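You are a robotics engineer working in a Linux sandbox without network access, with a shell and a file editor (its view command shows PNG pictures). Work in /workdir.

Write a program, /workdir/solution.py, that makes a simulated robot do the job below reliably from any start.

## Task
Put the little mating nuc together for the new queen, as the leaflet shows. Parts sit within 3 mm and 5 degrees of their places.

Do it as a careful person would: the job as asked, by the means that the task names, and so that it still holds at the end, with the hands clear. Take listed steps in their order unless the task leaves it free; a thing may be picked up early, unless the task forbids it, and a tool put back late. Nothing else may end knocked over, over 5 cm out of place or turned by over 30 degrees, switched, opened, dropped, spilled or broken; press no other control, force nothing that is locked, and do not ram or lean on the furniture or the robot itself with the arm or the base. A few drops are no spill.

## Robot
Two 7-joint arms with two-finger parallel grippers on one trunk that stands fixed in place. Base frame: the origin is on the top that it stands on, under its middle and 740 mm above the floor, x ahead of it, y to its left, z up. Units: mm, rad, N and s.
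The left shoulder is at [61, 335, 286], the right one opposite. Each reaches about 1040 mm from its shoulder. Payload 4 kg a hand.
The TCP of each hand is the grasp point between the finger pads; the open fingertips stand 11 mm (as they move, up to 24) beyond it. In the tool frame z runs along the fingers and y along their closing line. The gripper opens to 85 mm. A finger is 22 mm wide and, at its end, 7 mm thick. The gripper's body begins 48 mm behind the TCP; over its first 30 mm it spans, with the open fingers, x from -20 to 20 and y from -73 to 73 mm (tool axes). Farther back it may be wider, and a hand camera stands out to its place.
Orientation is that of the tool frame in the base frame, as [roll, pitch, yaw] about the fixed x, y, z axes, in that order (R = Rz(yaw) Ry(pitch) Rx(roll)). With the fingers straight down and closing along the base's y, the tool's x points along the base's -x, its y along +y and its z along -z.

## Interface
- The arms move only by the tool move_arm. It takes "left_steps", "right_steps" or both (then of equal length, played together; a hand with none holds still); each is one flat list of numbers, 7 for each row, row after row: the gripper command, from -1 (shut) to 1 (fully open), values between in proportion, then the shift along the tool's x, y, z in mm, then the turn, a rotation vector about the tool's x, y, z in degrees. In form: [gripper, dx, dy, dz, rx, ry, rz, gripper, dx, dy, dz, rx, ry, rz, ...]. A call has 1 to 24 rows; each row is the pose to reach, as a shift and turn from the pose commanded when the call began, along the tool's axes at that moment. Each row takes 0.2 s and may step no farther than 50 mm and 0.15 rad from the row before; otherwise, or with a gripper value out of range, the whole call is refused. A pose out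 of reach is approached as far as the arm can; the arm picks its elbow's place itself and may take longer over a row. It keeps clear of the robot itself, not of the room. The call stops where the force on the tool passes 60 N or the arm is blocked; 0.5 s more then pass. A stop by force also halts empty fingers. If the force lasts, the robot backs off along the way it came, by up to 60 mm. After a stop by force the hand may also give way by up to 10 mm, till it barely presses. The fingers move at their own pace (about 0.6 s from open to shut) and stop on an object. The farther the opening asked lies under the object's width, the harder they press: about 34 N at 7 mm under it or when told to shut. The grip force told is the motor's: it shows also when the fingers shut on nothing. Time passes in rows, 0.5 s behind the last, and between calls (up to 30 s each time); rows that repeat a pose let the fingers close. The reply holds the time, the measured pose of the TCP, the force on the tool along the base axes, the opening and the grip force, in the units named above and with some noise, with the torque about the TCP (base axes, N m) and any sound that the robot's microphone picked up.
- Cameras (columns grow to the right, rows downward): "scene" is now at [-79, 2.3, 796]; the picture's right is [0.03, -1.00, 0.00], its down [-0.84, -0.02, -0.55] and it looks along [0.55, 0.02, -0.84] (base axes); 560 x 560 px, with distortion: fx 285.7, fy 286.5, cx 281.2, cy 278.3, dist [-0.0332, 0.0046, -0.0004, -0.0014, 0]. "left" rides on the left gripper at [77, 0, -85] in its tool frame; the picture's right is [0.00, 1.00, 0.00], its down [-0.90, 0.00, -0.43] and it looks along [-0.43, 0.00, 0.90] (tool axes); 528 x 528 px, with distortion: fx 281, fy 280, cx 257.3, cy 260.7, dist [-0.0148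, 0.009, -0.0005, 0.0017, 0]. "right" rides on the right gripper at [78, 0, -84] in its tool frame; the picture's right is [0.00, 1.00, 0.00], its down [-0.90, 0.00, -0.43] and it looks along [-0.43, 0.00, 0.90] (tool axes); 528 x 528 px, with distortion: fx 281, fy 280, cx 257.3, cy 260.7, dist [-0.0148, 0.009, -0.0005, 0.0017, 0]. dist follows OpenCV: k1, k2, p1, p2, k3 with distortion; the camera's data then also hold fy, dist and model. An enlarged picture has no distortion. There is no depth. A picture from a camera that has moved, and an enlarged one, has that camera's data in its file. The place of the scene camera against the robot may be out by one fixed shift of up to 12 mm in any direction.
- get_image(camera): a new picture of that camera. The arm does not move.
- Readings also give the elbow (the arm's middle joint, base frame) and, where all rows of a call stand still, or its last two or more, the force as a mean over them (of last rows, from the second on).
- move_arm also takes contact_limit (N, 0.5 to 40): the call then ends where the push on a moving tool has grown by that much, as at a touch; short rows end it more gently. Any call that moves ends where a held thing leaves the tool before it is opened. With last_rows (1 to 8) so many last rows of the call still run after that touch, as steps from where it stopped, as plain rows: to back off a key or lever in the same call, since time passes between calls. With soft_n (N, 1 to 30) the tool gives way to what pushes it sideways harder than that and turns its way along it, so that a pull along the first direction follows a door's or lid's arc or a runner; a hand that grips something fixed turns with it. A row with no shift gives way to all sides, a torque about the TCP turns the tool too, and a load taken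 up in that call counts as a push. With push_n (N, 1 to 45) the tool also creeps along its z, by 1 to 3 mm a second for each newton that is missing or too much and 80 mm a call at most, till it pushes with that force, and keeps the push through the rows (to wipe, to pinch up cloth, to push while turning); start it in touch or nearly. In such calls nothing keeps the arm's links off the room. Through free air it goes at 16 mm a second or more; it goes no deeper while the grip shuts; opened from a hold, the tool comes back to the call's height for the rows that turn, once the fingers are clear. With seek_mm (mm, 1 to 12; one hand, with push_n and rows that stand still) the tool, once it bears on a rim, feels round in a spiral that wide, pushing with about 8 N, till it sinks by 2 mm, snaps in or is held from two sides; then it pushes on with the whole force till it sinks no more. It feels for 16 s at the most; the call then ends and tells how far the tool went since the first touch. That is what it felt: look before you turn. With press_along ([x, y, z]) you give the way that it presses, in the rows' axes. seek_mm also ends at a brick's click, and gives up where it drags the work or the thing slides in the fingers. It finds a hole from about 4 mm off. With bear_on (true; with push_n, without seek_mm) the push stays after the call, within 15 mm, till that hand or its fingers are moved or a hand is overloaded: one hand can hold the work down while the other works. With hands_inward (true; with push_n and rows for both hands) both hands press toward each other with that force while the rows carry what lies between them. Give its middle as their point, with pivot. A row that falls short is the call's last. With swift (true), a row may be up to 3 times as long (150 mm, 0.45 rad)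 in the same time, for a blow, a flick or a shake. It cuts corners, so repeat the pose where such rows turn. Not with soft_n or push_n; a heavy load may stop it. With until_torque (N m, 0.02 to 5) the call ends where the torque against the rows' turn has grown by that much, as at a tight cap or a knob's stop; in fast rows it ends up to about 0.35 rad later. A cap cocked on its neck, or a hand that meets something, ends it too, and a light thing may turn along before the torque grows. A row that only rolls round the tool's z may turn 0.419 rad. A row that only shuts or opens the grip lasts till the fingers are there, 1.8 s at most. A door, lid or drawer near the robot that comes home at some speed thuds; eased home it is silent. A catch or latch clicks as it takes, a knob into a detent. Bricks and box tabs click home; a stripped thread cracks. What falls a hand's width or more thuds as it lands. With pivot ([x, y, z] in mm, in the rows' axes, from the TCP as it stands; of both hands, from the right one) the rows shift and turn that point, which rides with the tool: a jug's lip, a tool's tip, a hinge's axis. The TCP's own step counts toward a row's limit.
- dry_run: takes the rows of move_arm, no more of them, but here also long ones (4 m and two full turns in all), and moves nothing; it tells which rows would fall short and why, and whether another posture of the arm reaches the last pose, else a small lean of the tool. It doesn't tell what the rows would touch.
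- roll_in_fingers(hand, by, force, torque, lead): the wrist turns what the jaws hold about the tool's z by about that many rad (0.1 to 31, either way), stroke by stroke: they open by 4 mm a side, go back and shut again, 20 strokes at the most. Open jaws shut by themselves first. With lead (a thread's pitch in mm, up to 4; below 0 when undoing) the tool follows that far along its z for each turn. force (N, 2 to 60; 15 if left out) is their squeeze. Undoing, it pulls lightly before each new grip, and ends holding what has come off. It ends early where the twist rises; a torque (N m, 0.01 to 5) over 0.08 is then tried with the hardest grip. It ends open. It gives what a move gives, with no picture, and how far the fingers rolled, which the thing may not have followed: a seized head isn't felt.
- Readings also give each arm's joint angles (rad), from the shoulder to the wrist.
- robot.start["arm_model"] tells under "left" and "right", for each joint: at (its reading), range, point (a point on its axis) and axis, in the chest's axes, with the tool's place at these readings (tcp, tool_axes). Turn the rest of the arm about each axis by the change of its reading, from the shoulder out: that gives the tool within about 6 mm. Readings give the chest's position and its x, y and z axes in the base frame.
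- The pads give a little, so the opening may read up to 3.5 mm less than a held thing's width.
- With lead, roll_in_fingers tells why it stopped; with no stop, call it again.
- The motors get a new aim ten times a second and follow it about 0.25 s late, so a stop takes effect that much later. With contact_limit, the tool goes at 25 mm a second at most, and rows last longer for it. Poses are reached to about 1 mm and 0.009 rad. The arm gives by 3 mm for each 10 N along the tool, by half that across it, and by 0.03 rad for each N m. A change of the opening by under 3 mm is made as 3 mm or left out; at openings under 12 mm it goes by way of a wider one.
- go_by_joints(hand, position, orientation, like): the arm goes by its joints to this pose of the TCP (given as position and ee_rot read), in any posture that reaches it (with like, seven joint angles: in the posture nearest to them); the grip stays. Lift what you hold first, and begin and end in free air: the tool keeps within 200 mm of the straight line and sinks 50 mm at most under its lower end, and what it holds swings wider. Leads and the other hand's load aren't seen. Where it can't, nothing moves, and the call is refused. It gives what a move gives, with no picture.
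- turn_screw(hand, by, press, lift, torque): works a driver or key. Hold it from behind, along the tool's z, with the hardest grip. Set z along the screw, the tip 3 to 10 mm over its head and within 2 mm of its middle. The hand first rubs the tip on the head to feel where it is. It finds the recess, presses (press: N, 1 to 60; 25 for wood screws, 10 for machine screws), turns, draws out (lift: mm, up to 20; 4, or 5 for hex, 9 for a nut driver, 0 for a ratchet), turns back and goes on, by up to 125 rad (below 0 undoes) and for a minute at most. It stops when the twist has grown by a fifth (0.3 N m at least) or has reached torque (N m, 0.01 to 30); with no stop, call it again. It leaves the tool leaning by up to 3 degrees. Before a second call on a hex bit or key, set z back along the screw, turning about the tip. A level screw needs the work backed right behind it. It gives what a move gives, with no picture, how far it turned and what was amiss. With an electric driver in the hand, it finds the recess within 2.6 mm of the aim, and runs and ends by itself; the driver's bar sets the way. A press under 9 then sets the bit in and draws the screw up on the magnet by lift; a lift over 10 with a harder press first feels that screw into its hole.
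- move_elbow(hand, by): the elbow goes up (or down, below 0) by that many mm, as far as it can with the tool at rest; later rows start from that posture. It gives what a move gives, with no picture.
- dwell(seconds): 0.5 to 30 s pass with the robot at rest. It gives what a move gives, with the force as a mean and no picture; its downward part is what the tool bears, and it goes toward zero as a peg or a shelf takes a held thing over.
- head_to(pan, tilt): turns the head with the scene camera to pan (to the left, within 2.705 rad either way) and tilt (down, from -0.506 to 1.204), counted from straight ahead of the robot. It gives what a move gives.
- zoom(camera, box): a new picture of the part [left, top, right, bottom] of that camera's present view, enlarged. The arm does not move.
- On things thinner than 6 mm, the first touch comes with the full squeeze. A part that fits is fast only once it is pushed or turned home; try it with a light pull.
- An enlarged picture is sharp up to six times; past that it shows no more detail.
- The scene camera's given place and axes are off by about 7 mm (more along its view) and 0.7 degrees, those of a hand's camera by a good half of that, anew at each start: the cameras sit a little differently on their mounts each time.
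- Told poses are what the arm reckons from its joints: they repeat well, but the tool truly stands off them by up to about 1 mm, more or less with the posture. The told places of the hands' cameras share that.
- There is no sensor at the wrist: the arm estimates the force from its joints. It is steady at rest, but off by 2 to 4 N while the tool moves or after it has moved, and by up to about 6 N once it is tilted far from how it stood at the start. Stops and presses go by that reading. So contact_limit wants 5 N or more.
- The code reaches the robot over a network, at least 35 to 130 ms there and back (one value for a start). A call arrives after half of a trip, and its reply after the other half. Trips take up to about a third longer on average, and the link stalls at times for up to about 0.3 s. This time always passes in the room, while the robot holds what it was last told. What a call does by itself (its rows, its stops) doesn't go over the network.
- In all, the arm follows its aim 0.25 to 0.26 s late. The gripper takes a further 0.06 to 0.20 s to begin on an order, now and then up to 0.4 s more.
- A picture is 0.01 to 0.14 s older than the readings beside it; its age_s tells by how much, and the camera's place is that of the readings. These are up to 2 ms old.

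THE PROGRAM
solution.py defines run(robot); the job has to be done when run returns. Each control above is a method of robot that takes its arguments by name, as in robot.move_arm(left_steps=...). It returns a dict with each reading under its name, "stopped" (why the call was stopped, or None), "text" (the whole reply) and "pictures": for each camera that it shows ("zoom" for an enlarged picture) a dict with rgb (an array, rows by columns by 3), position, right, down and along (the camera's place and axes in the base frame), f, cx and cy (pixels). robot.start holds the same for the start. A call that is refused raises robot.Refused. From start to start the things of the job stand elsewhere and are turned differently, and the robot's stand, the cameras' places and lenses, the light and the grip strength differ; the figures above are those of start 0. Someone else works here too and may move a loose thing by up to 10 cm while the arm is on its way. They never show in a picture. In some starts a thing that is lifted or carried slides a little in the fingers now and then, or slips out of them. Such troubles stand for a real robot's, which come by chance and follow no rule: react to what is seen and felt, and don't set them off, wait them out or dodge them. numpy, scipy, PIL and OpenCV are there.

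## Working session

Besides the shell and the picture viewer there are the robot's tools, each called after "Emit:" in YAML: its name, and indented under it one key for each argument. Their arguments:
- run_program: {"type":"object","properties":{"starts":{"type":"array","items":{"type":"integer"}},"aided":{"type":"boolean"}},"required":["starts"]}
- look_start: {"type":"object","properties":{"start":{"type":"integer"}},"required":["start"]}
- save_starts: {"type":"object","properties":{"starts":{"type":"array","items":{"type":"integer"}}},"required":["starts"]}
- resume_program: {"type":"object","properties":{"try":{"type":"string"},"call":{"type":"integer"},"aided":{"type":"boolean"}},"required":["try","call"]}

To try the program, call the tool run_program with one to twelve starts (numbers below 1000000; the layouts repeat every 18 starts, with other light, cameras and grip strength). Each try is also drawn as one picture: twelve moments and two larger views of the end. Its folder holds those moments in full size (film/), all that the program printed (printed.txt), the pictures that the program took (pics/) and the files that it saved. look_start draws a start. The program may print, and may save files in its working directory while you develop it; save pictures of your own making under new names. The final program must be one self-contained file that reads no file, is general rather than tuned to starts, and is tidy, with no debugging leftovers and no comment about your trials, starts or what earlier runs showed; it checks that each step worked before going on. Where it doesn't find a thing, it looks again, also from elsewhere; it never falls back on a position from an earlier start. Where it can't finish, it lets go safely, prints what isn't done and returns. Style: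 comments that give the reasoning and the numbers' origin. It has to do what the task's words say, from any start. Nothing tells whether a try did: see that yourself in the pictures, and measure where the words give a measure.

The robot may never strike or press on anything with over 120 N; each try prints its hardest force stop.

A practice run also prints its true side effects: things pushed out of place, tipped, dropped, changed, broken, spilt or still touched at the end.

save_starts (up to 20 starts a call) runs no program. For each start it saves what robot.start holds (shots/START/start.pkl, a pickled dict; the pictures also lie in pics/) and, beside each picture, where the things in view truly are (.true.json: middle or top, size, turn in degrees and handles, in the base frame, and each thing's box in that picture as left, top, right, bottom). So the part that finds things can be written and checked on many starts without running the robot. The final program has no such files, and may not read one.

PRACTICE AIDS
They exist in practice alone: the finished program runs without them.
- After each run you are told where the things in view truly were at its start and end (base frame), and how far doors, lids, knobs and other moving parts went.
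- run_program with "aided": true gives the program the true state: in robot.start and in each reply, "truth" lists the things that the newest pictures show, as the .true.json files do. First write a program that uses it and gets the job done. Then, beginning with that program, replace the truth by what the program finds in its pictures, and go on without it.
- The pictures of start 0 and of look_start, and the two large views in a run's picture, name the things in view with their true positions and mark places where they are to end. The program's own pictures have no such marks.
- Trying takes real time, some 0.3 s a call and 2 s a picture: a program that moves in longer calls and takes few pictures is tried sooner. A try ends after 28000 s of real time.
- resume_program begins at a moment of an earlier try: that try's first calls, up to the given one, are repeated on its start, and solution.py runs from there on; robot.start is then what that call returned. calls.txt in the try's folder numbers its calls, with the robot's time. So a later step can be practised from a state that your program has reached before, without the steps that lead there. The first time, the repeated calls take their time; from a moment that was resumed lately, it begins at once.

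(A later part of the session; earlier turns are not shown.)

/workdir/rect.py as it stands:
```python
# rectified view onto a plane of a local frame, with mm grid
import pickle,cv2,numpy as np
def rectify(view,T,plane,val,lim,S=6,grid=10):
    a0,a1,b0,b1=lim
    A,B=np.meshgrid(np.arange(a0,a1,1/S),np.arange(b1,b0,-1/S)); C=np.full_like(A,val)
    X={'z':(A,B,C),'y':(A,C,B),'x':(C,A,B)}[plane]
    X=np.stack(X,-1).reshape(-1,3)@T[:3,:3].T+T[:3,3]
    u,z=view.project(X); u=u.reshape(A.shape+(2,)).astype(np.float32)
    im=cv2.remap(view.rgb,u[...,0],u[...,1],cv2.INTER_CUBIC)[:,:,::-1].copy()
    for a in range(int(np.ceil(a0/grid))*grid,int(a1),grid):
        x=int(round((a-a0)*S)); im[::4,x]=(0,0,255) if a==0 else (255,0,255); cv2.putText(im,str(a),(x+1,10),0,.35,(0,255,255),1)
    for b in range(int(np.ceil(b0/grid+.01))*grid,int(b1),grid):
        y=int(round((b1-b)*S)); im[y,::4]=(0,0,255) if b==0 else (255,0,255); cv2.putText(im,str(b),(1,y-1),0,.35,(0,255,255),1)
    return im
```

```bash
cd /workdir; cat src/00_head.py src/b_parts.py dbg.py drop.py nd.py st.py; cat p7.py p4.py lg.py
```

```text
"""Put the mating nuc together in the leaflet's order: body, queen excluder, feeder, three comb frames, the two slides,
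crown board, cork and cell plug, roof.

Every thing is modelled as a few convex solids. It is found in the pictures by its colours, and placed by fitting the
model's edges to the pictures' edges. The fits have a millimetre of play or less, so a carried part and the nuc are
measured in the same pictures, and the part is lowered by feel. A part that lies awkwardly is passed from hand to hand.
After any trouble the part and the nuc are sought anew, and the step begins again from where they are then.
"""
import heapq
import itertools
from contextlib import contextmanager, suppress
from functools import cached_property, lru_cache

import cv2
import numpy as np
from scipy.spatial import ConvexHull
from scipy.spatial.transform import Rotation


# ---------------------------------------------------------------- the parts
# Sizes in mm, measured in close pictures. Each part's origin is the middle of its underside as it stands in the nuc.

# A colour is: log(red / green) and log(blue / green), both against the board's grey mat, the spread of each, and the
# range of the mean log level from deep shade to full light.
COLOURS = {
    "mat": (0.00, 0.00, 0.045, 0.04, 3.9, 4.95), "rack": (0.33, -0.10, 0.16, 0.09, 2.8, 4.5),
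    "blue": (-0.08, 0.06, 0.05, 0.045, 4.2, 5.6), "white": (0.09, -0.02, 0.05, 0.06, 4.6, 5.7),
    "paper": (0.12, -0.07, 0.05, 0.07, 4.4, 5.6), "steel": (0.05, -0.02, 0.09, 0.09, 3.9, 5.5),
    "wood": (0.31, -0.33, 0.08, 0.09, 3.7, 5.4), "handle": (0.38, -0.35, 0.06, 0.08, 4.3, 5.3),
    "cork": (0.32, -0.34, 0.06, 0.07, 4.1, 5.3), "fondant": (0.18, -0.23, 0.05, 0.07, 4.0, 5.2),
    "comb": (0.34, -0.88, 0.11, 0.22, 3.6, 5.1), "yellow": (0.25, -1.15, 0.09, 0.32, 3.8, 5.4),
    "red": (1.03, -0.06, 0.22, 0.11, 3.5, 5.2), "green": (-0.50, -0.35, 0.18, 0.10, 3.4, 5.1),
    "orange": (0.64, -0.80, 0.11, 0.36, 3.4, 5.2), "black": (0.04, 0.03, 0.10, 0.08, 2.0, 4.35),
    "pad": (0.05, -0.02, 0.15, 0.15, 2.0, 5.0), "clear": (0.01, 0.02, 0.11, 0.11, 4.5, 5.6),
}
COLOUR_NUMBER = {name: i for i, name in enumerate(COLOURS)}
COLOUR_TABLE = np.array(list(COLOURS.values()), np.float32)

MAT = 9.0  # the top of the board's mat
NOTCHES = (-72, -36, 0)  # along the body, for the frames
GROOVE = 26.1  # for the excluder
CHANNEL = 48  # to either side, on the outer wall, for the slides
FEED_HOLE, CELL_HOLE = 63, -18  # along the crown board


def prism(ring, axis, a, b, colour=None):
    """A polygon, given in the two other axes, drawn out along an axis from a to b."""
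    return Solid(np.insert(np.array(ring, float), axis, a, 1), np.insert(np.array(ring, float), axis, b, 1), colour)


def body_shape():
    solids = [box(-94, 94, -54, 54, 0, 12, "wood")]
    for s in (1, -1):
        solids += [box(-108, 108, s * 61, s * 68, 0, 107, "blue"), box(s * 101, s * 108, -61, 61, 0, 107, "blue"),
                   box(-101, 101, s * 54, s * 61, 0, 85, "blue"), box(s * 94, s * 101, -54, 54, 0, 85, "blue"),
                   box(s * 94, s * 101, -61, 61, 85, 99, "wood"),
                   box(s * CHANNEL - 25, s * CHANNEL + 25, -75.6, -68, 4, 8, "steel")]
        for a, b in zip([-94] + [x + 6.75 for x in NOTCHES], [x - 6.75 for x in NOTCHES] + [94]):
            tooth = [(a, 85), (b, 85), (b, 96), (b - 2 * (b < 94), 99), (a + 2 * (a > -94), 99), (a, 96)]
            solids.append(prism(tooth, 1, s * 54, s * 61, "steel"))
        for k in (1, -1):
            solids += [box(GROOVE + k * 2.25, GROOVE + k * 6.1, s * 48, s * 54, 12, 84.5, "wood"),
                       box(s * CHANNEL + k * 25, s * CHANNEL + k * 29, -75.6, -68, 4, 49, "steel"),
                       box(s * CHANNEL + k * 19, s * CHANNEL + k * 25, -75.6, -72.6, 8, 49, "steel")]
    return Shape(solids, 4)


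def board_shape():
    """The board that the parts are laid out on, with its racks."""
    solids = [box(-430, 430, -160, 160, 0, 8.5, "wood"), box(-423, 423, -153, 153, 8.5, MAT, "mat"),
              cone(16.2, 16.2, MAT, 31, "rack", 50, -120), cone(21.2, 21.2, MAT, 31, "rack", 118, -120)]
    for s in (1, -1):
        solids += [box(x + s * 5.2, x + s * 12.2, -122, -28, MAT, 25, "rack") for x in (-175, -233, -291)]
        solids += [box(x - 23, x + 23, -115 + s * 2.2, -115 + s * 10, MAT, 28, "rack") for x in (-95, -20)]
        solids += [box(-349 + s * 2, -349 + s * 9, -115, -35, MAT, 25, "rack"),
                   box(275 + s * 66.8, 275 + s * 73.2, -143, -33, MAT, 19, "rack")]
    return Shape(solids, 8)


def slide_shape(colour):
    return Shape([box(-24, 24, -1.5, 1.5, 0, 74, colour), box(-7, 7, -22.3, -1.5, 60, 74, colour)], 2)


BODY, BOARD = body_shape(), board_shape()
RACKS = Shape(BOARD.solids[2:])
LEAFLET = Shape([prism([(-96, 1), (-94, 0), (41, 264), (39, 265)], 0, -210, 210, "paper"),
                 box(-210, 210, -96, 96, 0, 2, "paper")], 10)
MAST = Shape([cone(55, 55, 0, 850, x=-15, sides=12)], 30)  # it carries the scene camera
FRAME = Shape([box(-6, 6, -60, 60, 66, 78, "wood"), box(-4, 4, -43, 43, 0, 7, "wood"),
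               box(-2, 2, -43, 43, 7, 66, "comb"), *(box(-4, 4, s * 43, s * 48.5, 0, 66, "wood") for s in (1, -1))])
EXCLUDER = Shape([box(-1.5, 1.5, -53, 53, 0, 85, "yellow"), box(-6, 6, -30, 30, 75, 85, "yellow")])
FEEDER = Shape([box(-25, 25, -49, 49, 3, 46, "fondant"), box(-25, 25, -6, 6, 62, 74, "white"),
                box(-25, 25, -49, 49, 0, 3, "white"),
                *(box(s * 25, s * 28, -52, 52, 0, 74, "white") for s in (1, -1)),
                *(box(-25, 25, s * 49, s * 52, 0, 74, "white") for s in (1, -1))])
RED, GREEN = slide_shape("red"), slide_shape("green")
CROWN = Shape([box(-100, 100, -60, 60, 0, 3, "clear"), cone(7.5, 7.5, 3, 17, "black", 20)], 4,
              holes=[(CELL_HOLE, 0, 3, 8), (FEED_HOLE, 0, 3, 13)], clear=True)
KNOB = Shape(CROWN.solids[1:], 1.5)
PLUG = Shape([cone(5, 7.5, 0, 6, "orange"), cone(7.5, 7.5, 6, 19.5, "orange"),
              cone(11.8, 11.8, 19.5, 32.7, "orange")], 2)
CORK = Shape([cone(11, 12, 0, 9, "cork"), cone(16.8, 16.8, 9, 21.8, "cork")], 2)
ROOF = Shape([box(-115, 115, -75, 75, 0, 32.5, "white"), box(-40, 40, -8, 8, 32.5, 52.5, "handle")], 5)


# ---------------------------------------------------------------- the gripper

def fingertip(opening):
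    """How far the fingertips stand beyond the TCP: 11 mm when open, and they swing on links of 57.5 mm."""
    return 11 + np.sqrt(57.5 ** 2 - (37 - (85 - opening) / 2) ** 2) - 44


PADS = Shape([prism([(-11, -27), (11, -27), (11, 8.5), (9.5, 10), (-9.5, 10), (-11, 8.5)], 1, s * 42.5, s * 49, "pad")
              for s in (1, -1)], 1.5)  # of the open gripper, in its tool frame


@lru_cache(None)
def gripper_shape(opening, whole=True):
    """The gripper in its tool frame, as the other hand's camera shows it; not whole: what its own camera sees."""
    w, tip = opening / 2, fingertip(opening)
    solids = []
    for s in (1, -1):
        for half, ring in ((11, [(0, 0), (6.5, 0), (6.5, -39), (0, -39)]),
                           (8, [(6.5, -7), (12.5, -7), (27, -39), (6.5, -39)]),
                           (14.5, [(0, -39), (27, -39), (33, -52), (33, -60), (0, -60)])):
            solids.append(prism([(s * (w + y), tip + z) for y, z in ring], 0, -half, half))
    swing = 0.68 - 0.8 * opening / 85  # of the 32 mm cranks that drive the fingers
    links = [(w + 33, tip - 60), (38 + 32 * np.cos(swing), -85 + 32 * np.sin(swing)), (45, -103)]
    solids.append(prism(links + [(-y, z) for y, z in links[::-1]], 0, -20, 20))
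    if whole:
        solids += [cone(41, 41, -185, -90, sides=12), box(-54, -28, -17, 17, -122, -75),
                   box(38, 96, -21, 21, -122, -77), box(0, 74, -46, 46, -182, -143)]
    return Shape(solids)


@lru_cache(None)
def gripper_probes(opening):
    """Points over the gripper, and the room that each wants: none at the fingers, more where the model is coarse."""
    points, room = [], []
    for i, solid in enumerate(gripper_shape(opening).solids):
        gap, wanted = (4, 0) if i in (0, 3) else (7, 0) if i < 6 else (10, 1) if i == 6 else (22, 8)
        some = [a + (b - a) * np.linspace(0, 1, int(np.linalg.norm(b - a) / gap) + 2)[:-1, None]
                for a, b, *_ in solid.edges()]
        some = np.vstack(some + [solid.corners, solid.skin(1.5 * gap)[0]])
        points.append(some)
        room.append(np.full(len(some), wanted))
    return np.vstack(points), np.concatenate(room)


# ---- practice-only logging, appended to the program by build.py
import os, pickle, sys, time, warnings
warnings.filterwarnings("ignore", "Gimbal")
LOG = open("log.txt", "w")
def _f(T):
    return "None" if T is None else "(%.1f %.1f %.1f|%.1f %.1f %.1f)" % (*T[:3, 3], *Rotation.from_matrix(T[:3, :3]).as_euler("xyz", degrees=True))
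def _who():
    f, names = sys._getframe(2), []
    while f and len(names) < 4:
        if f.f_code.co_name[0] not in "_<" and f.f_code.co_name not in ("run", "install", "work_through"):
            names.append(f.f_code.co_name)
        f = f.f_back
    return "<".join(names)
def _log(*a):
    print(*a, file=LOG, flush=True)
_S = dict(n=0, calls=0, clock=0); _CAP = [900]; _MOVES = []
_run0 = run
def run(robot):
    try:
        _run0(robot)
    except KeyboardInterrupt:
        print("capped")
    finally:
        pickle.dump(_MOVES, open("moves.pk", "wb"))
def _wrap(cls, name):
    def deco(fn):
        old = getattr(cls, name)
        setattr(cls, name, lambda self, *a, **k: fn(old, self, *a, **k))
    return deco
@_wrap(Cell, "take_in")
def _take_in(old, self, reply):
    _S["calls"] += 1; _S["clock"] = reply["clock"]; _S["reply"] = reply
    return old(self, reply)
@_wrap(Cell, "play")
def _play(old, self, arm, rows, **k):
    stopped = "exc"
    if _S["clock"] > _CAP[0]:
        _CAP[0] = 1e9; raise KeyboardInterrupt
    _MOVES.append((arm.name, arm.T, rows[-1], k))
    try:
        stopped = old(self, arm, rows, **k)
        return stopped
    finally:
        r = _S["reply"]; _MOVES[-1] += (arm.T, stopped, _S["calls"])
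        _log("#%d t%.0f %s %s n=%d" % (_S["calls"], _S["clock"], arm.name[0], _who(), len(rows)), _f(arm.T), "err", np.round(arm.T[:3, 3] - rows[-1][:3, 3], 1), "%.2f" % angle(arm.T, rows[-1]),
             "F", np.round(arm.force, 1), "o%.1f" % arm.opening, np.round(arm.q, 1) if len(rows) > 8 and not k else "", "STOP " + stopped[:90] if stopped else "")
@_wrap(Cell, "look")
def _look(old, self, arm, *a):
    v = old(self, arm, *a)
    _S["n"] += 1; _S["calls"] += 1; v.n = _S["n"]
    cv2.imwrite("v%03d.png" % v.n, v.rgb[:, :, ::-1])
    pickle.dump(dict(f=v.f, centre=v.centre, told=v.told, camera=v.camera.name, mount=v.camera.mount, cast=v.camera.cast, tools=v.tools, openings=v.openings, balls=v.balls, state=_state(self)), open("v%03d.pk" % v.n, "wb"))
    _log("#%d view %d %s %s" % (_S["calls"], v.n, v.camera.name, _who()))
    return v
def _state(job):
    return [(t.T, "body" if t.holder is job.body else t.holder) for t in (job.board, job.leaflet, job.body, *job.parts)]
@_wrap(Watch, "track")
def _track(old, self, part, views, *a):
    before = part.T; score = old(self, part, views, *a)
    extra = "" if part is self.body else " inbody " + _f(inv(self.body.T) @ part.place(self.tools()))
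    _log("   track", getattr(part, "name", "seen"), "%.2f" % score, "d%.1f" % displacement(part.shape, before, part.T), _f(part.T), extra)
    pickle.dump(_state(self), open("s%03d.pk" % views[-1].n, "wb"))
    return score
@_wrap(Watch, "track_held")
def _held(old, self, part, views, **k):
    before = part.T; slip = old(self, part, views, **k)
    _log("   track", part.name, "%.2f" % agreement(views, part, self.things()), "d%.1f" % displacement(part.shape, before, part.T), "SLIP %.1f" % slip if slip else "", "JOINT" if k.get("side") else "",
         "slid " + _f(part.T @ part.grip.T), "inbody " + _f(inv(self.body.T) @ part.place(self.tools())))
    pickle.dump(_state(self), open("s%03d.pk" % views[-1].n, "wb"))
    return slip
@_wrap(Job, "try_entry")
def _entry(old, self, arm, part, seat, *a):
    ok = old(self, arm, part, seat, *a)
    _log("   ENTRY", part.name, ok, _f(inv(seat) @ inv(self.body.T) @ arm.T @ part.T))
    return ok
_best_of = best_of
def best_of(thing, poses, views, *a, **k):
    r = _best_of(thing, poses, views, *a, **k)
    _log("   best", getattr(thing, "name", "board/leaflet"), _who(), " ".join("%.2f" % s for s, _ in r), _f(r[0][1]))
    return r
@_wrap(Watch, "survey")
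def _survey(old, self):
    old(self)
    _log("mounts", *[_f(c.mount) + str(np.round(c.cast[:2], 2)) for c in (self.scene, *(a.camera for a in self.arms.values()))])
    pickle.dump((_state(self), {c.name: (c.mount, c.cast) for c in (self.scene, *(a.camera for a in self.arms.values()))}), open("survey.pk", "wb"))
@_wrap(Watch, "inspect")
def _inspect(old, self, part):
    ok = old(self, part)
    for v in part.views:
        pickle.dump(_state(self), open("s%03d.pk" % v.n, "wb"))
    return ok
@_wrap(Job, "plan_pick")
def _plan(old, self, part, **a):
    t = time.process_time(); r = old(self, part, **a)
    if r is None:
        _log("== no plan", "%.1fs" % (time.process_time() - t)); return r
    arm, grip, opening = r
    _log("== plan", part.name, arm.name, "w", grip.width, opening, "cost %.1f" % grip.cost, _f(grip.T), "lean %.0f" % lean(part.T @ grip.T), "%.1fs" % (time.process_time() - t))
    return r
@_wrap(Job, "install")
def _install(old, self, part):
    _log("==== install", part.name)
    try:
        return old(self, part)
    except Exception as e:
        _log("!!!!", repr(e))
        if not isinstance(e, Trouble):
            import traceback; _log(traceback.format_exc()); print("EXCEPTION", traceback.format_exc())
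        raise
# ---- practice-only: let some parts fall on the way, to try the recovery
_CAP[0] = 1500; _D = {}
@_wrap(Watch, "survey")
def _survey2(old, self):
    old(self)
    rng = np.random.default_rng(int(self.robot.start["pictures"]["scene"]["rgb"].astype(np.int64).sum() % 1000003))
    kinds = rng.choice(["queen excluder", "feeder", "comb frame", "vent slide", "entrance slide", "crown board", "cork", "cell plug", "roof"], _NDROP, replace=False)
    _D.update({k: int(rng.integers(2, 6)) for k in kinds}); _D["rng"] = rng
    print("drops", {str(k): v for k, v in _D.items() if k != "rng"})
    cv2.imwrite("leaflet.png", Cell.look(self, None, middle_of(self.leaflet), 240).rgb[:, :, ::-1])
@_wrap(Cell, "travel")
def _travel(old, self, arm, goal, rows=None):
    part = self.load(arm)
    if part is not None and part.name in _D and rows is not None and _who().split("<")[0] in ("insert", "hand_over", "set_down"):
        k = min(_D.pop(part.name), len(rows) - 1)
        self.play(arm, rows[:k])
        _log("   DROP", part.name, _f(inv(self.body.T) @ part.place(self.tools())))
        w = min(arm.opening + 8, 85) / 42.5 - 1
        self.robot.move_arm(**{arm.name + "_steps": [w, 0, 0, 0, 0, 0, 0] * 2})
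        self.play(arm, [arm.T])
        rows = rows[k:]
    return old(self, arm, goal, rows)
@_wrap(Job, "work_through")
def _through(old, self, step):
    left = old(self, step)
    if left:
        print("FAILED", [p.name for p in left]); self.clear_away()
    return []
_NDROP = 3
from dev import *
class Rob:
    class Refused(Exception): pass
def load_view(d,n,job):
    p=pickle.load(open(f'{d}/v{n:03d}.pk','rb')); v=View.__new__(View)
    cam=job.scene if p['camera']=='scene' else job.arms[p['camera']].camera
    cam.mount,cam.cast=p['mount'],p['cast']
    v.camera,v.tools,v.openings,v.balls,v.f,v.centre,v.told=cam,p['tools'],p['openings'],p['balls'],p['f'],p['centre'],p['told']
    v.rgb=cv2.imread(f'{d}/v{n:03d}.png')[:,:,::-1].copy(); v.size=np.array(v.rgb.shape[1::-1]); v.n=n; v.state=p['state']
    return v
def job_at(run,n):
    d='/workdir/runs/'+run; r=Rob(); r.start=pickle.load(open('/workdir/shots/%d/start.pkl'%(int(run.split('start')[1])%18),'rb'))
    job=Job(r); job.d=d
    for name,(m,c) in pickle.load(open(d+'/survey.pk','rb'))[1].items():
        cam=job.scene if name=='scene' else job.arms[name].camera; cam.mount,cam.cast=m,c
    v=load_view(d,n,job); f=f'{d}/s{n:03d}.pk'; state=pickle.load(open(f,'rb')) if os.path.exists(f) else v.state
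    for t,(T,h) in zip((job.board,job.leaflet,job.body,*job.parts),state):
        t.T,t.holder=T,job.body if h=='body' else h
        if t is not job.board and t is not job.leaflet and t.held: t.grip=min(t.grips,key=lambda g:apart(g.T,inv(T))+angle(g.T,inv(T))); t.anchor=T
    for h,a in job.arms.items():
        a.T=v.tools[h]; a.opening=v.openings[h]; a.asked=0 if job.load(a) else a.opening
        c=a.follow(a.home[1],rows_between(a.home[0],a.T)) or a.follow(a.home[1],rows_between(a.home[0],a.T,True)); a.q=c[-1] if c else a.home[1]
        if not c: print('no q for',h)
    return job,v
def part(job,name): return [p for p in job.parts if p.name.startswith(name)][0]
# continue a real run's state in the offline sim: p7.py RUN VIEW FIRSTSTEP LASTSTEP
import sys
src=open('/workdir/sim.py').read().split("if __name__")[0].replace('from dev import *','')
exec(open('/workdir/dev.py').read()); exec(open('/workdir/st.py').read().replace('from dev import *','')); exec(src)
RUN,n,a,b=sys.argv[1],*map(int,sys.argv[2:5])
d='/tmp/sim'+RUN[-2:]+sys.argv[2]; os.makedirs(d,exist_ok=True); os.chdir(d); exec(open('/workdir/dbg.py').read())
job,v=job_at(RUN,n); s=Sim(int(RUN.split('start')[1])%18); job.robot=s; s.th=[]
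for t in job.things():
    th=Thing(t.shape,t.T if t.held else t.place(),t.holder if t.held else None); th.name=getattr(t,'name','board'); s.th.append(th)
    if t.held: s.hold[t.holder]=th
for h,arm in job.arms.items():
    s.A[h].T,s.A[h].q,s.A[h].opening=arm.T,arm.q,arm.opening; s.mount[h]=arm.camera.mount; arm.camera.cast=Camera(h).cast
s.mount['scene']=job.scene.mount; job.scene.cast=Camera('s').cast; job.body.sure=True
for p in job.parts: p.sure=p.T is not None and tilt(p.T)<5
t0=time.time()
for step in job.steps[a:b]:
    if job.work_through([p for p in step if p.holder is not job.body]): break
job.clear_away(); s.report(); print('cpu %.0f'%(time.time()-t0),d)
from st import *
job,v=job_at(sys.argv[1],int(sys.argv[2])); p=part(job,sys.argv[3]); L=[]
for i,g in enumerate(p.grips):
    tool=p.T@g.T; st=[job.strain(a,tool) for a in job.arms.values()]
    if lean(tool)<60:
        r=max(job.room(p,p.T,tool,g.width,m) for m in (16,8))
        worst=min((min(job.gap(backed(tool,by),g.width+w,[t]) for by in (0,12,30,55) for w in (0,8)),getattr(t,'name','board')) for t in job.things(p))
        L.append((r,i,g,st,worst))
for r,i,g,st,w in sorted(L,key=lambda x:-x[0])[:10]:
    print(i,g.width,fmt(g.T),'lean %.0f'%lean(p.T@g.T),np.round(st,1),'room %.1f'%r,w[1],'side %.0f'%max(job.side_by_side(g,l) for l in p.grips[:6]))
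import sys,re
# usage: lg.py run 'part name' occurrence_from count [moves]
L=open('runs/%s/log.txt'%sys.argv[1] if sys.argv[1][0]!='/' else sys.argv[1]+'/log.txt').read().split('==== install ')[1:]
if len(sys.argv)==2:
    for i,b in enumerate(L):
        t=re.findall(r' t(\d+) ',b) or ['?']; e=re.findall(r'!!!! (.*)',b); print(i,b.split('\n')[0],'t',t[0],t[-1],'entries',b.count('sight<try_entry'),e[0][8:-1] if e else '')
    sys.exit()
a,b=(list(map(int,sys.argv[2].split('-')))*2)[:2]; mx=int(sys.argv[3]) if len(sys.argv)>3 else 999; out=[]
for blk in L[a:b+1]:
    for l in blk.split('\n'):
        if re.match(r'#\d+ t\d+ . (shift_to|travel<(park|go_and))',l) and 'STOP' not in l and 'all' not in sys.argv: continue
        l=re.sub(r'<(try_entry|seat_part|insert|close_on|pick|find|inspect|hand_over)(?=[< ]|$)','',l); l=re.sub(r'stopped in row (\d+).*',r'\1',l); l=re.sub(r'\[( *-?\d\.\d? *){7}\]','',l); l=re.sub(r' +',' ',l)
        if ' view ' in l: out.append(' v'+l.split()[2]+l.split()[3][0]); continue
        if 'track nuc body' in l: out.append(' |b '+' '.join(re.sub(r'True ','',l[15:]).split()[:2])); continue
        l=re.sub(r'track [a-z ]+','',l) if l.startswith(' track') and not out.append('') else l
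        if l.startswith(' ') and re.match(r' [01]\.',l): out.append(l.replace('True ','')); continue
        if re.match(r'#\d+ t',l) and 'full' not in sys.argv: l=re.sub(r'\([^)]*\) ','',l,count=1)
        out.append(('' if l.startswith(' track') else '\n')+l.replace('True ',''))
print('\n'.join(''.join(out).split('\n')[:mx]))
```

```bash
cd /workdir; cat src/d_find.py; python lg.py 010_start43 | head -40
```

```text
# ---------------------------------------------------------------- searching pictures for a shape

def painted(view, things):
    """What these things and the robot put into every second pixel of a picture: distances and colour numbers."""
    rays = view.rays(np.stack(np.meshgrid(*(np.arange(0, n, 2) for n in view.size)), -1)).astype(np.float32)
    depth, colour = np.full(rays.shape[:2], np.inf, np.float32), np.full(rays.shape[:2], -1)
    for thing in [t for t in things if not t.shape.clear] + view.grippers():
        T = thing.place(view.tools)
        eye = apply(inv(T), view.T[:3, 3])
        for solid in thing.shape.solids:
            pixels = view.project(apply(T, solid.corners))[0] / 2
            (x0, y0), (x1, y1) = np.clip([pixels.min(0), pixels.max(0) + 2], 0, 9999).astype(int)
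            rate = rays[y0:y1, x0:x1] @ (T[:3, :3] @ solid.normals.T).astype(np.float32) + 1e-9
            cross = (solid.offsets - solid.normals @ eye).astype(np.float32) / rate
            enter = np.where(rate < 0, cross, 0).max(-1)
            hit = (enter < np.where(rate > 0, cross, np.inf).min(-1)) & (enter < depth[y0:y1, x0:x1])
            depth[y0:y1, x0:x1][hit] = enter[hit]
            colour[y0:y1, x0:x1][hit] = COLOUR_NUMBER.get(solid.colour, -1)
    for *centre, radius in () if view.balls is None else view.balls:
        way = centre - view.T[:3, 3]
        depth[rays @ way > np.sqrt(max(way @ way - radius ** 2, 0))] = 0
    return rays, depth, colour


class Clues:
    """How much each pixel of a picture speaks for or against a shape's colours, given the things already known."""

    def __init__(self, view, shape, known):
        self.view, self.shape = view, shape
        self.rays, self.depth, colour = painted(view, known)
        tints = view.tints()[::2, ::2]
        explained = np.where(colour == COLOUR_NUMBER["paper"], 1, likeness(tints, colour) * (colour >= 0))
        explained = cv2.dilate(explained.astype(np.float32), np.ones((2, 2)))
        self.colours, self.layer = np.unique(shape.spots[1], return_inverse=True)
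        like = np.stack([likeness(tints, c) for c in self.colours])
        self.gain, self.loss = like * (1 - 0.9 * explained) * (self.depth > 100), 0.5 * (1 - like)
        self.any_gain = self.gain.max(0)

    def cells(self, pixels):
        x, y = np.moveaxis(np.clip(pixels / 2 + 0.5, 0, np.array(self.depth.shape[::-1]) - 1).astype(int), -1, 0)
        return y, x

    def scores(self, R, p):
        """For many poses at once: the share of the shape's picture with the right colour, less that with a wrong one.
        Where the colour goes on beyond the outline, it belongs to something larger and counts less."""
        view, (points, _, shares) = self.view, self.shape.spots
        eye = view.T[:3, 3]
        way = np.einsum("nij,ni->nj", R, eye - p) - self.shape.middle
        world = points @ R.transpose(0, 2, 1) + p[:, None]
        pixels = view.project(world)[0]
        y, x = self.cells(pixels)
        open_ = view.contains(pixels) & (np.linalg.norm(world - eye, axis=2) < self.depth[y, x] + 8)
        weight = shares[np.argmax(way @ DIRECTIONS.T, 1)] * open_
        rim = view.project(self.shape.hull @ R.transpose(0, 2, 1) + p[:, None])[0]
        rim = rim[np.arange(len(p))[:, None], np.argmax(rim @ COMPASS.T, 1)]
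        around = np.concatenate([rim, (rim + np.roll(rim, 1, 1)) / 2], 1)
        margin = 2 + 6 * view.f / np.linalg.norm(way, axis=1)  # 6 mm, and 2 pixels for the blur
        around += unit(around - around.mean(1, keepdims=True)) * margin[:, None, None]
        beyond = self.any_gain[self.cells(around)].mean(1)
        return (np.sum(weight * self.gain[self.layer, y, x], 1) * (1 - beyond)
                - np.sum(weight * self.loss[self.layer, y, x], 1))

    def guesses(self, R, heights):
        """Places for the shape in these turns and at these heights that put a spot of it on a pixel of its colour."""
        points, _, shares = self.shape.spots
        spot = RANDOM.choice(len(points), len(R), p=shares.sum(0, float) / shares.sum(dtype=float))
        rays = np.zeros((len(R), 3))
        for layer, gain in enumerate(self.gain):
            chance = (cv2.blur(gain, (2, 2)) ** 3 * (self.rays[..., 2] < -0.25)).ravel().astype(float) + 1e-12
            some = self.layer[spot] == layer
            rays[some] = self.rays.reshape(-1, 3)[RANDOM.choice(len(chance), some.sum(), p=chance / chance.sum())]
        lever, eye = np.einsum("nij,nj->ni", R, points[spot]), self.view.T[:3, 3]
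        return eye + rays * ((heights + lever[:, 2] - eye[2]) / np.minimum(rays[:, 2], -0.1))[:, None] - lever


COMPASS = np.array([(np.cos(a), np.sin(a)) for a in np.arange(8) * np.pi / 4])


def search(shape, views, known, stands_on=None, near=None, around=130, wanted=6):
    """The likeliest rough poses of a shape: upright on a top of a given height, or else in any turn.

    Guesses from the pixels of its colours climb in random steps; a guess that lies flat on the mat stays flat.
    """
    clues = [Clues(view, shape, known) for view in views]

    def lowest(R):
        return (shape.hull @ R.transpose(0, 2, 1))[..., 2].min(1)

    def score(R, p):
        middle = p + R @ shape.middle
        fair = (p[:, 2] + lowest(R) > -3) & (np.abs(middle[:, :2] - (450, 0)) < (550, 800)).all(1)  # within reach
        fair &= (R[:, 2, 2] > 0.2) | (not shape.clear)  # so wide a sheet doesn't land on its back
        if near is not None:
            fair &= np.linalg.norm(middle[:, :2] - near[:2], axis=1) < around + shape.radius
        return np.where(fair, sum(c.scores(R, p) for c in clues), -9)

    def distinct(R, p, scores, count, mm, degrees):
        middles, taken, free = p + R @ shape.middle, [], np.ones(len(p), bool)
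        while len(taken) < count and free.any():
            i = np.flatnonzero(free)[scores[free].argmax()]
            taken.append(i)
            free &= ((np.linalg.norm(middles - middles[i], axis=1) > mm)
                     | (np.sum(R * R[i], (1, 2)) < 1 + 2 * np.cos(np.radians(degrees))))
        return np.array(taken)

    count = 4000
    kind = RANDOM.integers(0, 3 if stands_on is None else 1, count)  # upright, lying, or anyhow
    R = np.where((kind == 1)[:, None, None], shape.rests[RANDOM.integers(0, len(shape.rests), count)], np.eye(3))
    R = Rotation.from_euler("z", RANDOM.uniform(0, 2 * np.pi, (count, 1))).as_matrix() @ R
    flat = kind < 2
    R[~flat] = Rotation.random(np.sum(~flat), RANDOM).as_matrix()
    flat &= (RANDOM.random(count) < 0.7) | (stands_on is not None)
    heights = (MAT if stands_on is None else stands_on) + ~flat * 110 * RANDOM.random(count) ** 3 - lowest(R)
    p = np.vstack([c.guesses(R[k], heights[k]) for c, k in zip(clues, np.array_split(np.arange(count), len(clues)))])
    scores = score(R, p)
    for keep, size in zip((100, 80, 60, 50, 40, 30, 24, 20, 16, 14, 12, 12), np.geomspace(0.3, 0.02, 12)):
        best = distinct(R, p, scores, keep, 0.4 * shape.radius, 35)
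        parents = np.repeat(best, 800 // keep)
        R, p, flat = R[parents], p[parents], flat[parents]
        steps = RANDOM.normal(0, size, (len(p), 6)) * RANDOM.uniform(0.2, 1.3, (len(p), 2)).repeat(3, 1)
        steps[flat, 2:5], steps[::800 // keep] = 0, 0
        middles = p + R @ shape.middle + steps[:, :3] * 0.7 * shape.radius
        R = Rotation.from_rotvec(1.5 * steps[:, 3:]).as_matrix() @ R
        p = middles - R @ shape.middle
        scores = score(R, p)
    poses = [pose(p[i], R[i]) for i in distinct(R, p, scores, wanted, 0.4 * shape.radius, 35)]
    if shape is CROWN:  # its black knob is easier to find than the clear sheet
        poses += [pose(apply(T, KNOB.middle)) @ turn(EZ, degrees) @ pose(-KNOB.middle)
                  for T in search(KNOB, views, known, near=near, around=around + 60, wanted=2)
                  for degrees in range(0, 360, 15)]
    return poses


def balance(view, things=()):
    """Learn a camera's colour cast from the mat: from where it is known to lie, else from the commonest dark grey."""
    rays, _, colour = painted(view, things)
    tints = view.tints()[::2, ::2]
    if things:
        tints = tints[colour == COLOUR_NUMBER["mat"]]
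    else:
        ground = view.T[:2, 3] + rays[..., :2] * (view.T[2, 3] / np.maximum(-rays[..., 2:], 0.01))
        tints = tints[(np.abs(ground - (500, 0)) < (250, 400)).all(-1)]
    tints = tints[(np.abs(tints - (0, 0, 4.5)) < (0.15, 0.15, 0.4)).all(1), :2]
    if len(tints) > 200:
        some = tints[::len(tints) // 200]
        close = np.linalg.norm(some[:, None] - some, axis=2) < 0.025
        view.camera.cast[:2] += some[close[close.sum(1).argmax()]].mean(0)


def search_board(view):
    """The two ways round in which the board's rectangle covers the most grey mat and the least bare wood."""
    best = -np.inf, None
    grid = np.stack([*np.meshgrid(np.arange(-800, 800, 5), np.arange(-600, 600, 5)), np.full((240, 320), MAT)], -1)
    middle = shift(450)
    tints = view.tints(view.project(apply(middle, grid))[0])
    evidence = (likeness(tints, COLOUR_NUMBER["mat"]) - (tints[..., 0] - tints[..., 1] > 0.35)).astype(np.float32)
    for degrees in range(180):
        T = turn(EZ, degrees)
        turned = sample(evidence, (apply(T, grid)[..., :2] - grid[0, 0, :2]) / 5)
        cover = cv2.blur(turned, (846 // 5, 306 // 5), borderType=cv2.BORDER_CONSTANT)
        if cover.max() > best[0]:
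            best = cover.max(), middle @ T @ shift(*grid.reshape(-1, 3)[cover.argmax(), :2])
    return [best[1], best[1] @ turn(EZ, 180)]


def gap_between(thing, others):
    """The narrowest gap from a resting thing to the others and the table; below 0 where it would reach into one."""
    points = apply(thing.T, thing.shape.probes)
    gaps = [points[:, 2].min()]
    for other in others:
        if other is not thing and other.holder is not thing and not other.held:
            T = other.place()
            gaps.append(other.shape.distance(apply(inv(T), points)).min())
            gaps.append(thing.shape.distance(apply(inv(thing.T) @ T, other.shape.probes)).min())
    return min(gaps)


def standing(T, give=1.0):
    """A prior for fit: the thing stands level at this pose's height, give or take so many mm."""
    return shift(*T[:3, 3]) @ turn(EZ, heading(T)), [50, 50, give, 0.003, 0.003, 0.5]


def best_of(thing, poses, views, others, reaches=(8, 4, 2, 1.2), within=0.8, prior=None):
    """Fit the thing from each of these poses and leave it at the best; the results as (score, pose), best first."""
    results = []
    for thing.T in poses:
        fit(views, [thing], others, reaches, prior and {thing: prior(thing.T)})
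        score = agreement(views, thing, others, within)
        if prior is None:  # a resting thing neither floats nor sinks into another
            score /= 1 + (gap_between(thing, others) / (5 * within)) ** 4
        results.append((score, thing.T))
    results.sort(key=lambda result: -result[0])
    thing.T = results[0][1]
    return results


0 queen excluder t 66 93 entries 4 
1 feeder t 97 152 entries 10 
2 comb frame t 155 192 entries 3 
3 comb frame t 194 200 entries 0 'the comb frame has left the fingers'
4 comb frame t 204 241 entries 3 
5 comb frame t 246 297 entries 3 
6 vent slide t 303 363 entries 0 'the vent slide has left the fingers'
7 entrance slide t 367 387 entries 0 'the entrance slide has left the fingers'
8 vent slide t 388 425 entries 0 'the right hand has no way to the vent slide'
9 entrance slide t 436 520 entries 3 
10 vent slide t 523 572 entries 0 'the right hand has no way to the vent slide'
11 vent slide t ? ? entries 0 'the right hand has no way to the vent slide'
12 vent slide t ? ? entries 0 'the right hand has no way to the vent slide'
13 vent slide t 604 656 entries 0 'the right hand has no way to the vent slide'
14 vent slide t ? ? entries 0 'the right hand has no way to the vent slide'
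15 crown board t 680 691 entries 0 'the crown board has left the fingers'
16 crown board t 692 736 entries 1 
17 cork t 741 763 entries 2 
18 cell plug t 768 789 entries 2 'the cell plug may not sit right'
19 cell plug t 791 796 entries 0 
20 roof t 801 805 entries 0 'the left hand got no proper grip on the roof'
21 roof t 807 848 entries 2 
```

```bash
cd /workdir; cat sim.py | head -120; cat dev.py; ls runs | tail -30
```

```text
from dev import *
RGB={k:None for k in COLOURS}
def rgb_of(c,level):
    u,v=COLOURS[c][0]-.08,COLOURS[c][1]-.04; g=level-(u+v)/3
    return np.exp([g+u,g,g+v])-8
LIGHT=unit([.3,.5,1.])
def render(T,f,cx,cy,n,things,tools,rng):
    uv=np.stack(np.meshgrid(np.arange(n)+.5,np.arange(n)+.5),-1)
    rays=(unit(np.concatenate([(uv-(cx,cy))/f,np.ones((n,n,1))],-1))@T[:3,:3].T).astype(np.float32)
    depth=np.where(rays[...,2]<-.01,-T[2,3]/np.minimum(rays[...,2],-.01),1e5).astype(np.float32); im=np.zeros((n,n,3),np.float32)+(200,170,125)
    for th in sorted(things,key=lambda t:t.shape.clear):
        P=th.place(tools); eye=apply(inv(P),T[:3,3])
        for so in th.shape.solids:
            L=apply(inv(T)@P,so.corners)
            if L[:,2].max()<1: continue
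            px=L[:,:2]/np.maximum(L[:,2:],1)*f+(cx,cy)
            (x0,y0),(x1,y1)=np.clip([px.min(0)-1,px.max(0)+2],0,n).astype(int)
            if x1<=x0 or y1<=y0: continue
            N=(P[:3,:3]@so.normals.T).astype(np.float32); rate=rays[y0:y1,x0:x1]@N+1e-9
            cr=(so.offsets-so.normals@eye).astype(np.float32)/rate; e=np.where(rate<0,cr,0); k=e.argmax(-1); en=e.max(-1)
            hit=(en<np.where(rate>0,cr,np.inf).min(-1))&(en<depth[y0:y1,x0:x1])&(en>0)
            c=so.colour or 'black'; lo,hi=COLOURS[c][4:]
            lv=np.clip(hi-.25-.55*(1-LIGHT@N),lo+.1,9) if so.colour else 3+.3*(LIGHT@N)
            col=np.array([rgb_of(c,l) for l in lv])[k]
            if c=='clear':
                H=apply(inv(P),T[:3,3]+rays[y0:y1,x0:x1]*en[...,None])
                for x,y,z,r in th.shape.holes: hit&=np.hypot(H[...,0]-x,H[...,1]-y)>r
                col=.75*im[y0:y1,x0:x1]+.25*col
            depth[y0:y1,x0:x1][hit]=en[hit]; im[y0:y1,x0:x1][hit]=col[hit]
    return np.clip(cv2.GaussianBlur(im,(0,0),.6)+rng.normal(0,1.5,im.shape),0,255).astype(np.uint8)
SH={'nuc body':BODY,'comb frame':FRAME,'queen excluder':EXCLUDER,'fondant feeder':FEEDER,'nuc roof':ROOF,'crown board':CROWN,'nuc board':BOARD,'cell plug':PLUG,'feed hole cork':CORK,'entrance slide':RED,'vent slide':GREEN,'nuc leaflet':LEAFLET}
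ROOFP=Shape([box(-115,115,-75,75,31.5,32.5,'white'),box(-40,40,-8,8,32.5,52.5,'handle'),*(box(s*102,s*115,-75,75,10,22,'white') for s in(1,-1)),*(box(s*110,s*115,-75,75,0,22,'white') for s in(1,-1)),*(box(-110,110,s*70,s*75,0,22,'white') for s in(1,-1))],5)
def gap2(a,A,b,B):
    a,b=(ROOFP if x is ROOF else x for x in(a,b))
    if np.linalg.norm(apply(A,a.middle)-apply(B,b.middle))>a.radius+b.radius+1: return 9
    if b is CROWN and a in(PLUG,CORK):
        p=apply(inv(B)@A,a.probes); d=b.distance(p)
        for x,y,z,r in b.holes: d=np.maximum(d,r-np.hypot(p[:,0]-x,p[:,1]-y))
        return d.min()
    return min(b.distance(apply(inv(B)@A,a.edges['points'])).min(),a.distance(apply(inv(A)@B,b.edges['points'])).min())
class Sim:
    class Refused(Exception): pass
    def __init__(s,st,seed=0):
        s.rng=np.random.default_rng(st+100*seed); s.d=pickle.load(open(f'/workdir/shots/{st}/start.pkl','rb')); s.start=dict(s.d); s.clock=0; s.n=0; s.hook=None
        s.A={h:Arm(h,s.d) for h in('left','right')}; s.th=[]; s.mount={c:pose(s.rng.normal(0,2 if c!='scene' else 5,3),rot(s.rng.normal(0,.003,3))) for c in('left','right','scene')}
        s.hold={h:None for h in s.A}; s.hits=[]
        for t in sorted(truth(st),key=lambda t:t['tilt']>3):
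            if t['name'] not in SH: continue
            sh=SH[t['name']]; T=turn(EZ,t['yaw']); z=t['foot_top_z'][0]
            if t['tilt']>20 or (sh in (RED,GREEN) and z<5):
                R=[R for R in sh.rests if (R[2,1]>.8 if sh is not PLUG else abs(R[2,2])<.6)][0]
                if sh is not PLUG and t['tilt']>83: R=[R for R in sh.rests if R[2,1]<-.9][0]
                if sh is not PLUG and t['tilt']==90: R=[R for R in sh.rests if abs(R[2,0])>.7][0]
                T=T@pose(R=R)
            c=apply(T,sh.corners); T=shift(*(np.array(t['centre'][:2])-(c.min(0)+c.max(0))[:2]/2 if sh is not BODY else np.array(t['centre'][:2])-apply(T,sh.middle)[:2]),z-c[:,2].min())@T
            if sh is BOARD or sh is LEAFLET: T[2,3]=0
            th=Thing(sh,T); th.name=t['name']; s.th.append(th)
            if t['tilt']>3: th.T=raised(T,60); s.fall(th)
        for th in s.th:
            if th.shape is FEEDER: th.T=raised(th.T,20); s.fall(th)
    def tools(s): return {h:a.T for h,a in s.A.items()}
    def worst(s,th,T):
        return min([(gap2(th.shape,T,o.shape,o.place(s.tools())),o.name) for o in s.th if o is not th and not(o.shape is BOARD and th.shape in(PLUG,CORK) and tilt(T)<5 and T[2,3]>10)]+[(apply(T,th.shape.corners)[:,2].min(),'table')])
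    def fall(s,th):
        z=0
        for step in(2,.25):
            while s.worst(th,raised(th.T,-step))[0]>-.12 and z<500: th.T=raised(th.T,-step); z+=step
        return z
    def reply(s,stopped=None):
        r={'stopped':stopped,'clock':s.clock,'pictures':{},'text':''}
        for h,a in s.A.items():
            r.update({h+'_position':a.T[:3,3].round(1).tolist(),h+'_ee_rot':Rotation.from_matrix(a.T[:3,:3]).as_euler('xyz').round(3).tolist(),h+'_force':[0,0,0],h+'_joint angles':a.q.tolist(),h+'_opening':a.opening})
        if s.hook: s.hook(s)
        return r
    def ik(s,a,T):
        q=a.q
        for _ in range(4):
            P,pts,ax=a.chain(q); J=np.vstack([np.cross(ax,P[:3,3]-pts).T/300,ax.T]); e=step_between(P,T); e[:3]/=300
            q=np.clip(q+J.T@np.linalg.solve(J@J.T+1e-4*np.eye(6),e),*a.range.T)
        P=a.chain(q)[0]; a.q=q; a.T=T if apart(P,T)<2 and angle(P,T)<1 else P
    def touch(s,h):
        a=s.A[h]; G=gripper_shape(round(a.opening)); P=gripper_probes(round(a.opening))[0]; W=apply(a.T,P)
        g=[(o.shape.distance(apply(inv(o.place(s.tools())),W)).min(),'finger-'+o.name) for o in s.th if o is not s.hold[h]]+[(W[:,2].min(),'finger-table')]
        o=s.A['left' if h=='right' else 'right']; g.append((gripper_shape(round(o.opening)).distance(apply(inv(o.T),W)).min(),'hands'))
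        if s.hold[h] is not None and s.hold[h].holder==h: g.append(s.worst(s.hold[h],s.hold[h].place(s.tools())))
        return min(g)
    def move_arm(s,left_steps=None,right_steps=None,contact_limit=None,**kw):
        h='left' if left_steps else 'right'; a=s.A[h]; rows=np.reshape(left_steps or right_steps,(-1,7)); T0=prev=a.T; s.clock+=.6
        P=[T0@pose(r[1:4],rot(np.radians(r[4:]))) for r in rows]
        if len(rows)>24 or any(apart(A,B)>50 or angle(A,B)>8.6 for A,B in zip([T0]+P,P)) or np.abs(rows[:,0]).max()>1: raise s.Refused('bad rows')
        s.grip(h,42.5*(rows[0,0]+1)); g0=min(s.touch(h)[0],0)
        for T in P:
            n=int(apart(prev,T)/(.7 if contact_limit else 12))+1; s.clock+=max(.2,apart(prev,T)/25 if contact_limit else 0)
            for k in range(1,n+1):
                old=a.T,a.q; s.ik(a,nudged(prev,step_between(prev,T)*k/n)); g,what=s.touch(h)
                if g<g0-.3:
                    if contact_limit: a.T,a.q=old; print('   sim: contact',what); return s.reply('the force on the tool changed by as much as was asked')
                    if g<g0-1.2: a.T,a.q=old; s.hits.append(what); print('   SIM: CRASH',h,what,g); return s.reply('force')
            prev=T
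        s.grip(h,42.5*(rows[-1,0]+1))
        return s.reply()
    def grip(s,h,w):
        a=s.A[h]; th=s.hold[h]
        if th is not None:
            if w>a.opening:
                s.hold[h]=None; a.opening=w; o='left' if h=='right' else 'right'
                if th.holder==h:
                    th.T=th.place(s.tools()); th.holder=None
                    if s.hold[o] is th: th.T=inv(s.A[o].T)@th.T; th.holder=o
                    else:
                        z=s.fall(th)
                        if z>3: print('   SIM: fell',th.name,z)
            return
        if w<a.opening-1:
            best=None
            for th in s.th:
                if th.shape in(BOARD,LEAFLET): continue
                for wd in np.arange(a.opening,w-.01,-1.):
                    p=apply(inv(a.T)@th.place(s.tools()),np.vstack([th.shape.edges['points'],th.shape.skin['points']])); tip=fingertip(wd)
                    p=p[(abs(p[:,0])<11)&(p[:,2]<tip)&(p[:,2]>tip-39)&(abs(p[:,1])<a.opening/2)]
import glob,pickle,json,sys,os,time
exec(''.join(open(f).read() for f in sorted(glob.glob('/workdir/src/*.py'))))
from rect import rectify
def truth(s):
    seen={}
    for c in ['scene','left','right']:
        for t in json.load(open(f'/workdir/shots/{s%18}/pics/000_{c}.true.json'))['things']:
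            seen[(t['name'],tuple(t['centre']))]=t
    return list(seen.values())
def oldview(path,cam,mounts):
    return View(pickle.load(open(path+'.pkl','rb')),mounts[cam])
def overlay(v,things,others=(),scale=1):
    im=cv2.resize(v.rgb[:,:,::-1],None,fx=scale,fy=scale,interpolation=cv2.INTER_CUBIC)
    for t in things:
        n=v.outline(t,[o for o in (*things,*others) if o is not t])
        u=v.project(apply(t.place(v.tools),t.shape.edges['points'][n]))[0]
        for x,y in (u+.5)*scale-.5: cv2.circle(im,(int(x*16),int(y*16)),10,(255,0,255),-1,cv2.LINE_AA,4)
    return im
def montage(ims,n,name='/workdir/m.png'):
    h=max(i.shape[0] for i in ims); w=max(i.shape[1] for i in ims)
    ims=[cv2.copyMakeBorder(i,0,h-i.shape[0],0,w-i.shape[1],cv2.BORDER_CONSTANT) for i in ims]
    while len(ims)%n: ims.append(np.zeros_like(ims[0]))
    cv2.imwrite(name,np.vstack([np.hstack(ims[i:i+n]) for i in range(0,len(ims),n)]))
def fmt(T): return '(%.1f %.1f %.1f | %.2f %.2f %.2f)'%(*T[:3,3],*Rotation.from_matrix(T[:3,:3]).as_euler('xyz',degrees=True))
np.set_printoptions(precision=2,suppress=True,linewidth=160)
def tools_of(r):
    return {h:pose(r[h+'_position'],Rotation.from_euler('xyz',r[h+'_ee_rot']).as_matrix()) for h in ('left','right')},{h:r[h+'_opening'] for h in ('left','right')}
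def pk2(path,mounts):
    pic,cam,r=pickle.load(open(path+'.pk2','rb'))
    v=View(pic,mounts[cam])
    if cam!='scene':
        st=int(os.path.dirname(path).split('start')[1]); d=pickle.load(open(f'/workdir/shots/{st}/start.pkl','rb'))
        m0=inv(tools_of(d)[0][cam])@View(d['pictures'][cam],mounts[cam]).told
        v.tools={cam:v.told@inv(m0)}; v.openings={cam:85}
    v.reply=r; v.name=os.path.basename(path); return v
def newmounts(): return {c:Camera(c) for c in ('left','right','scene')}
def label(im,t):
    im=im.copy(); cv2.putText(im,t,(4,16),0,.55,(0,255,255),1); return im
008_start0
008_start1
008_start11
008_start13
008_start2
008_start3
008_start7
009_start18
009_start20
009_start22
009_start23
009_start24
009_start25
009_start26
009_start29
009_start31
009_start32
009_start34
010_start19
010_start27
010_start28
010_start30
010_start33
010_start35
010_start36
010_start38
010_start40
010_start41
010_start43
sim_start20
```

```bash
cd /workdir; python lg.py 010_start43 8-8 60 all full | cut -c1-220; python lg.py 010_start43 10-12 60 all full | cut -c1-220
```

```text
vent slide
#209 t388 r travel<go_and_see n=4 (523.3 -2.6 274.3|-179.5 6.6 -149.7) err [-0. 0.8 -0.8] 0.55 F [ 1.6 -0.3 0.4] o85.2  v76r
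#212 t399 r travel<go_and_see n=38 (547.2 -75.6 259.3|180.0 21.7 -90.2) err [ 0. 0.2 -0.8] 0.28 F [ 0.7 1.1 -1.4] o85.2  v77r
 best vent slide spot 0.69 0.55 0.54 0.52 0.50 0.50 0.03 0.01 (571.3 64.1 31.6|90.9 -0.5 -10.2)
#214 t403 r travel<go_and_see n=8 (546.3 15.1 169.9|-179.7 16.6 -149.7) err [ 0.3 -0.5 0.3] 0.35 F [ 1.6 -0.1 0. ] o85.2  v78r
#216 t407 r travel<go_and_see n=8 (565.2 -89.5 215.9|-179.9 31.6 -89.8) err [-0.7 -0.6 0.6] 0.23 F [-0.2 0.5 -0.6] o85.2  v79r
#218 t410 r travel<go_and_see n=4 (536.9 -24.1 158.0|-179.8 31.5 -120.3) err [ 1.2 0.8 -0.7] 0.46 F [0.5 0.6 0. ] o85.2  v80r
 best vent slide inspect 0.65 0.64 0.11 0.11 (570.9 63.9 32.7|90.8 -0.8 -10.0)
 best vent slide inspect 0.65 0.52 0.46 0.11 (570.9 63.9 32.7|90.8 -0.8 -10.0)
== plan vent slide right w 48 64 cost 4.4 (2.0 13.1 46.8|-172.0 70.0 90.0) lean 22 8.8s
#220 t425 r travel<park<plan_or_tidy n=11 (442.0 -420.3 350.3|179.9 -0.1 -120.1) err [ 2. -0.3 0.3] 0.32 F [ 1.1 -0.4 -1.4] o85.2 
!!!! Trouble('the right hand has no way to the vent slide')


vent slide
#268 t523 r travel<go_and_see n=7 (383.7 -297.8 274.5|179.7 6.2 0.1) err [ 0.5 0.9 -0.6] 0.43 F [ 0.9 0.8 -0.8] o85.2  v97r
#270 t526 r travel<go_and_see n=8 (619.4 -374.4 260.5|-179.9 21.5 -59.9) err [-1.3 -0.4 0.4] 0.13 F [ 0.5 0.1 -1.9] o85.2  v98r
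#272 t529 r travel<go_and_see n=10 (358.3 -26.6 276.8|179.8 6.7 -90.3) err [1.5 0.1 1.7] 0.40 F [0.1 0.2 0.4] o85.2  v99r
#274 t534 r travel<park<free_arm_for n=10 (440.3 -419.6 350.1|180.0 0.3 -90.1) err [0.3 0.4 0.1] 0.36 F [ 0.3 1. -0.9] o85.2 
#275 t537 l travel<go_and_see n=12 (381.5 300.4 273.2|-179.9 6.6 0.2) err [-0.4 -0.1 -0.9] 0.25 F [-0.2 0.2 1.4] o85.2  v100l
#277 t540 l travel<go_and_see n=8 (618.4 226.1 261.1|-179.9 21.1 -60.3) err [-0.2 0.2 2. ] 0.52 F [-0.1 0.7 -0.3] o85.2  v101l
#279 t543 l travel<park n=7 (440.5 417.8 349.9|-180.0 0.6 -60.5) err [ 0.5 -2.2 -0.1] 0.61 F [-0.7 0.1 1.2] o85.2  v102s
 best vent slide spot 0.46 0.36 0.31 0.16 0.16 0.05 0.01 0.00 (571.3 63.8 31.8|91.1 -0.4 -10.1)
#281 t550 l travel<go_and_see n=11 (577.5 10.1 171.2|-180.0 16.3 -59.5) err [1.4 1.6 2.5] 0.57 F [ 0.4 0.4 -1.3] o85.2  v103l
#283 t554 l travel<go_and_see n=16 (594.5 79.3 158.0|-179.8 31.8 59.9) err [0.2 0.2 0.1] 0.42 F [-1.4 0.5 1.9] o85.2  v104l
#285 t557 l travel<go_and_see n=8 (535.2 79.3 158.5|179.7 31.5 120.1) err [0.4 0.5 0.6] 0.38 F [-1.6 -0.8 2. ] o85.2  v105l
 best vent slide inspect 0.60 0.45 0.42 0.08 (570.5 64.4 32.8|91.8 -1.8 -10.0)
 best vent slide inspect 0.60 0.45 0.42 0.08 (570.5 64.4 32.8|91.8 -1.8 -10.0)
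== plan vent slide right w 48 64 cost 4.4 (2.0 13.1 46.8|-172.0 70.0 90.0) lean 23 9.6s
#287 t572 l travel<park n=9 (441.1 419.4 349.2|179.8 0.0 120.0) err [ 1.1 -0.6 -0.8] 0.29 F [-0.7 0.1 1.3] o85.2 
!!!! Trouble('the right hand has no way to the vent slide')

vent slide
== plan vent slide right w 48 64 cost 4.4 (2.0 13.1 46.8|-172.0 70.0 90.0) lean 23 12.9s
!!!! Trouble('the right hand has no way to the vent slide')

vent slide
== plan vent slide right w 48 64 cost 4.4 (2.0 13.1 46.8|-172.0 70.0 90.0) lean 23 8.4s
!!!! Trouble('the right hand has no way to the vent slide')
```

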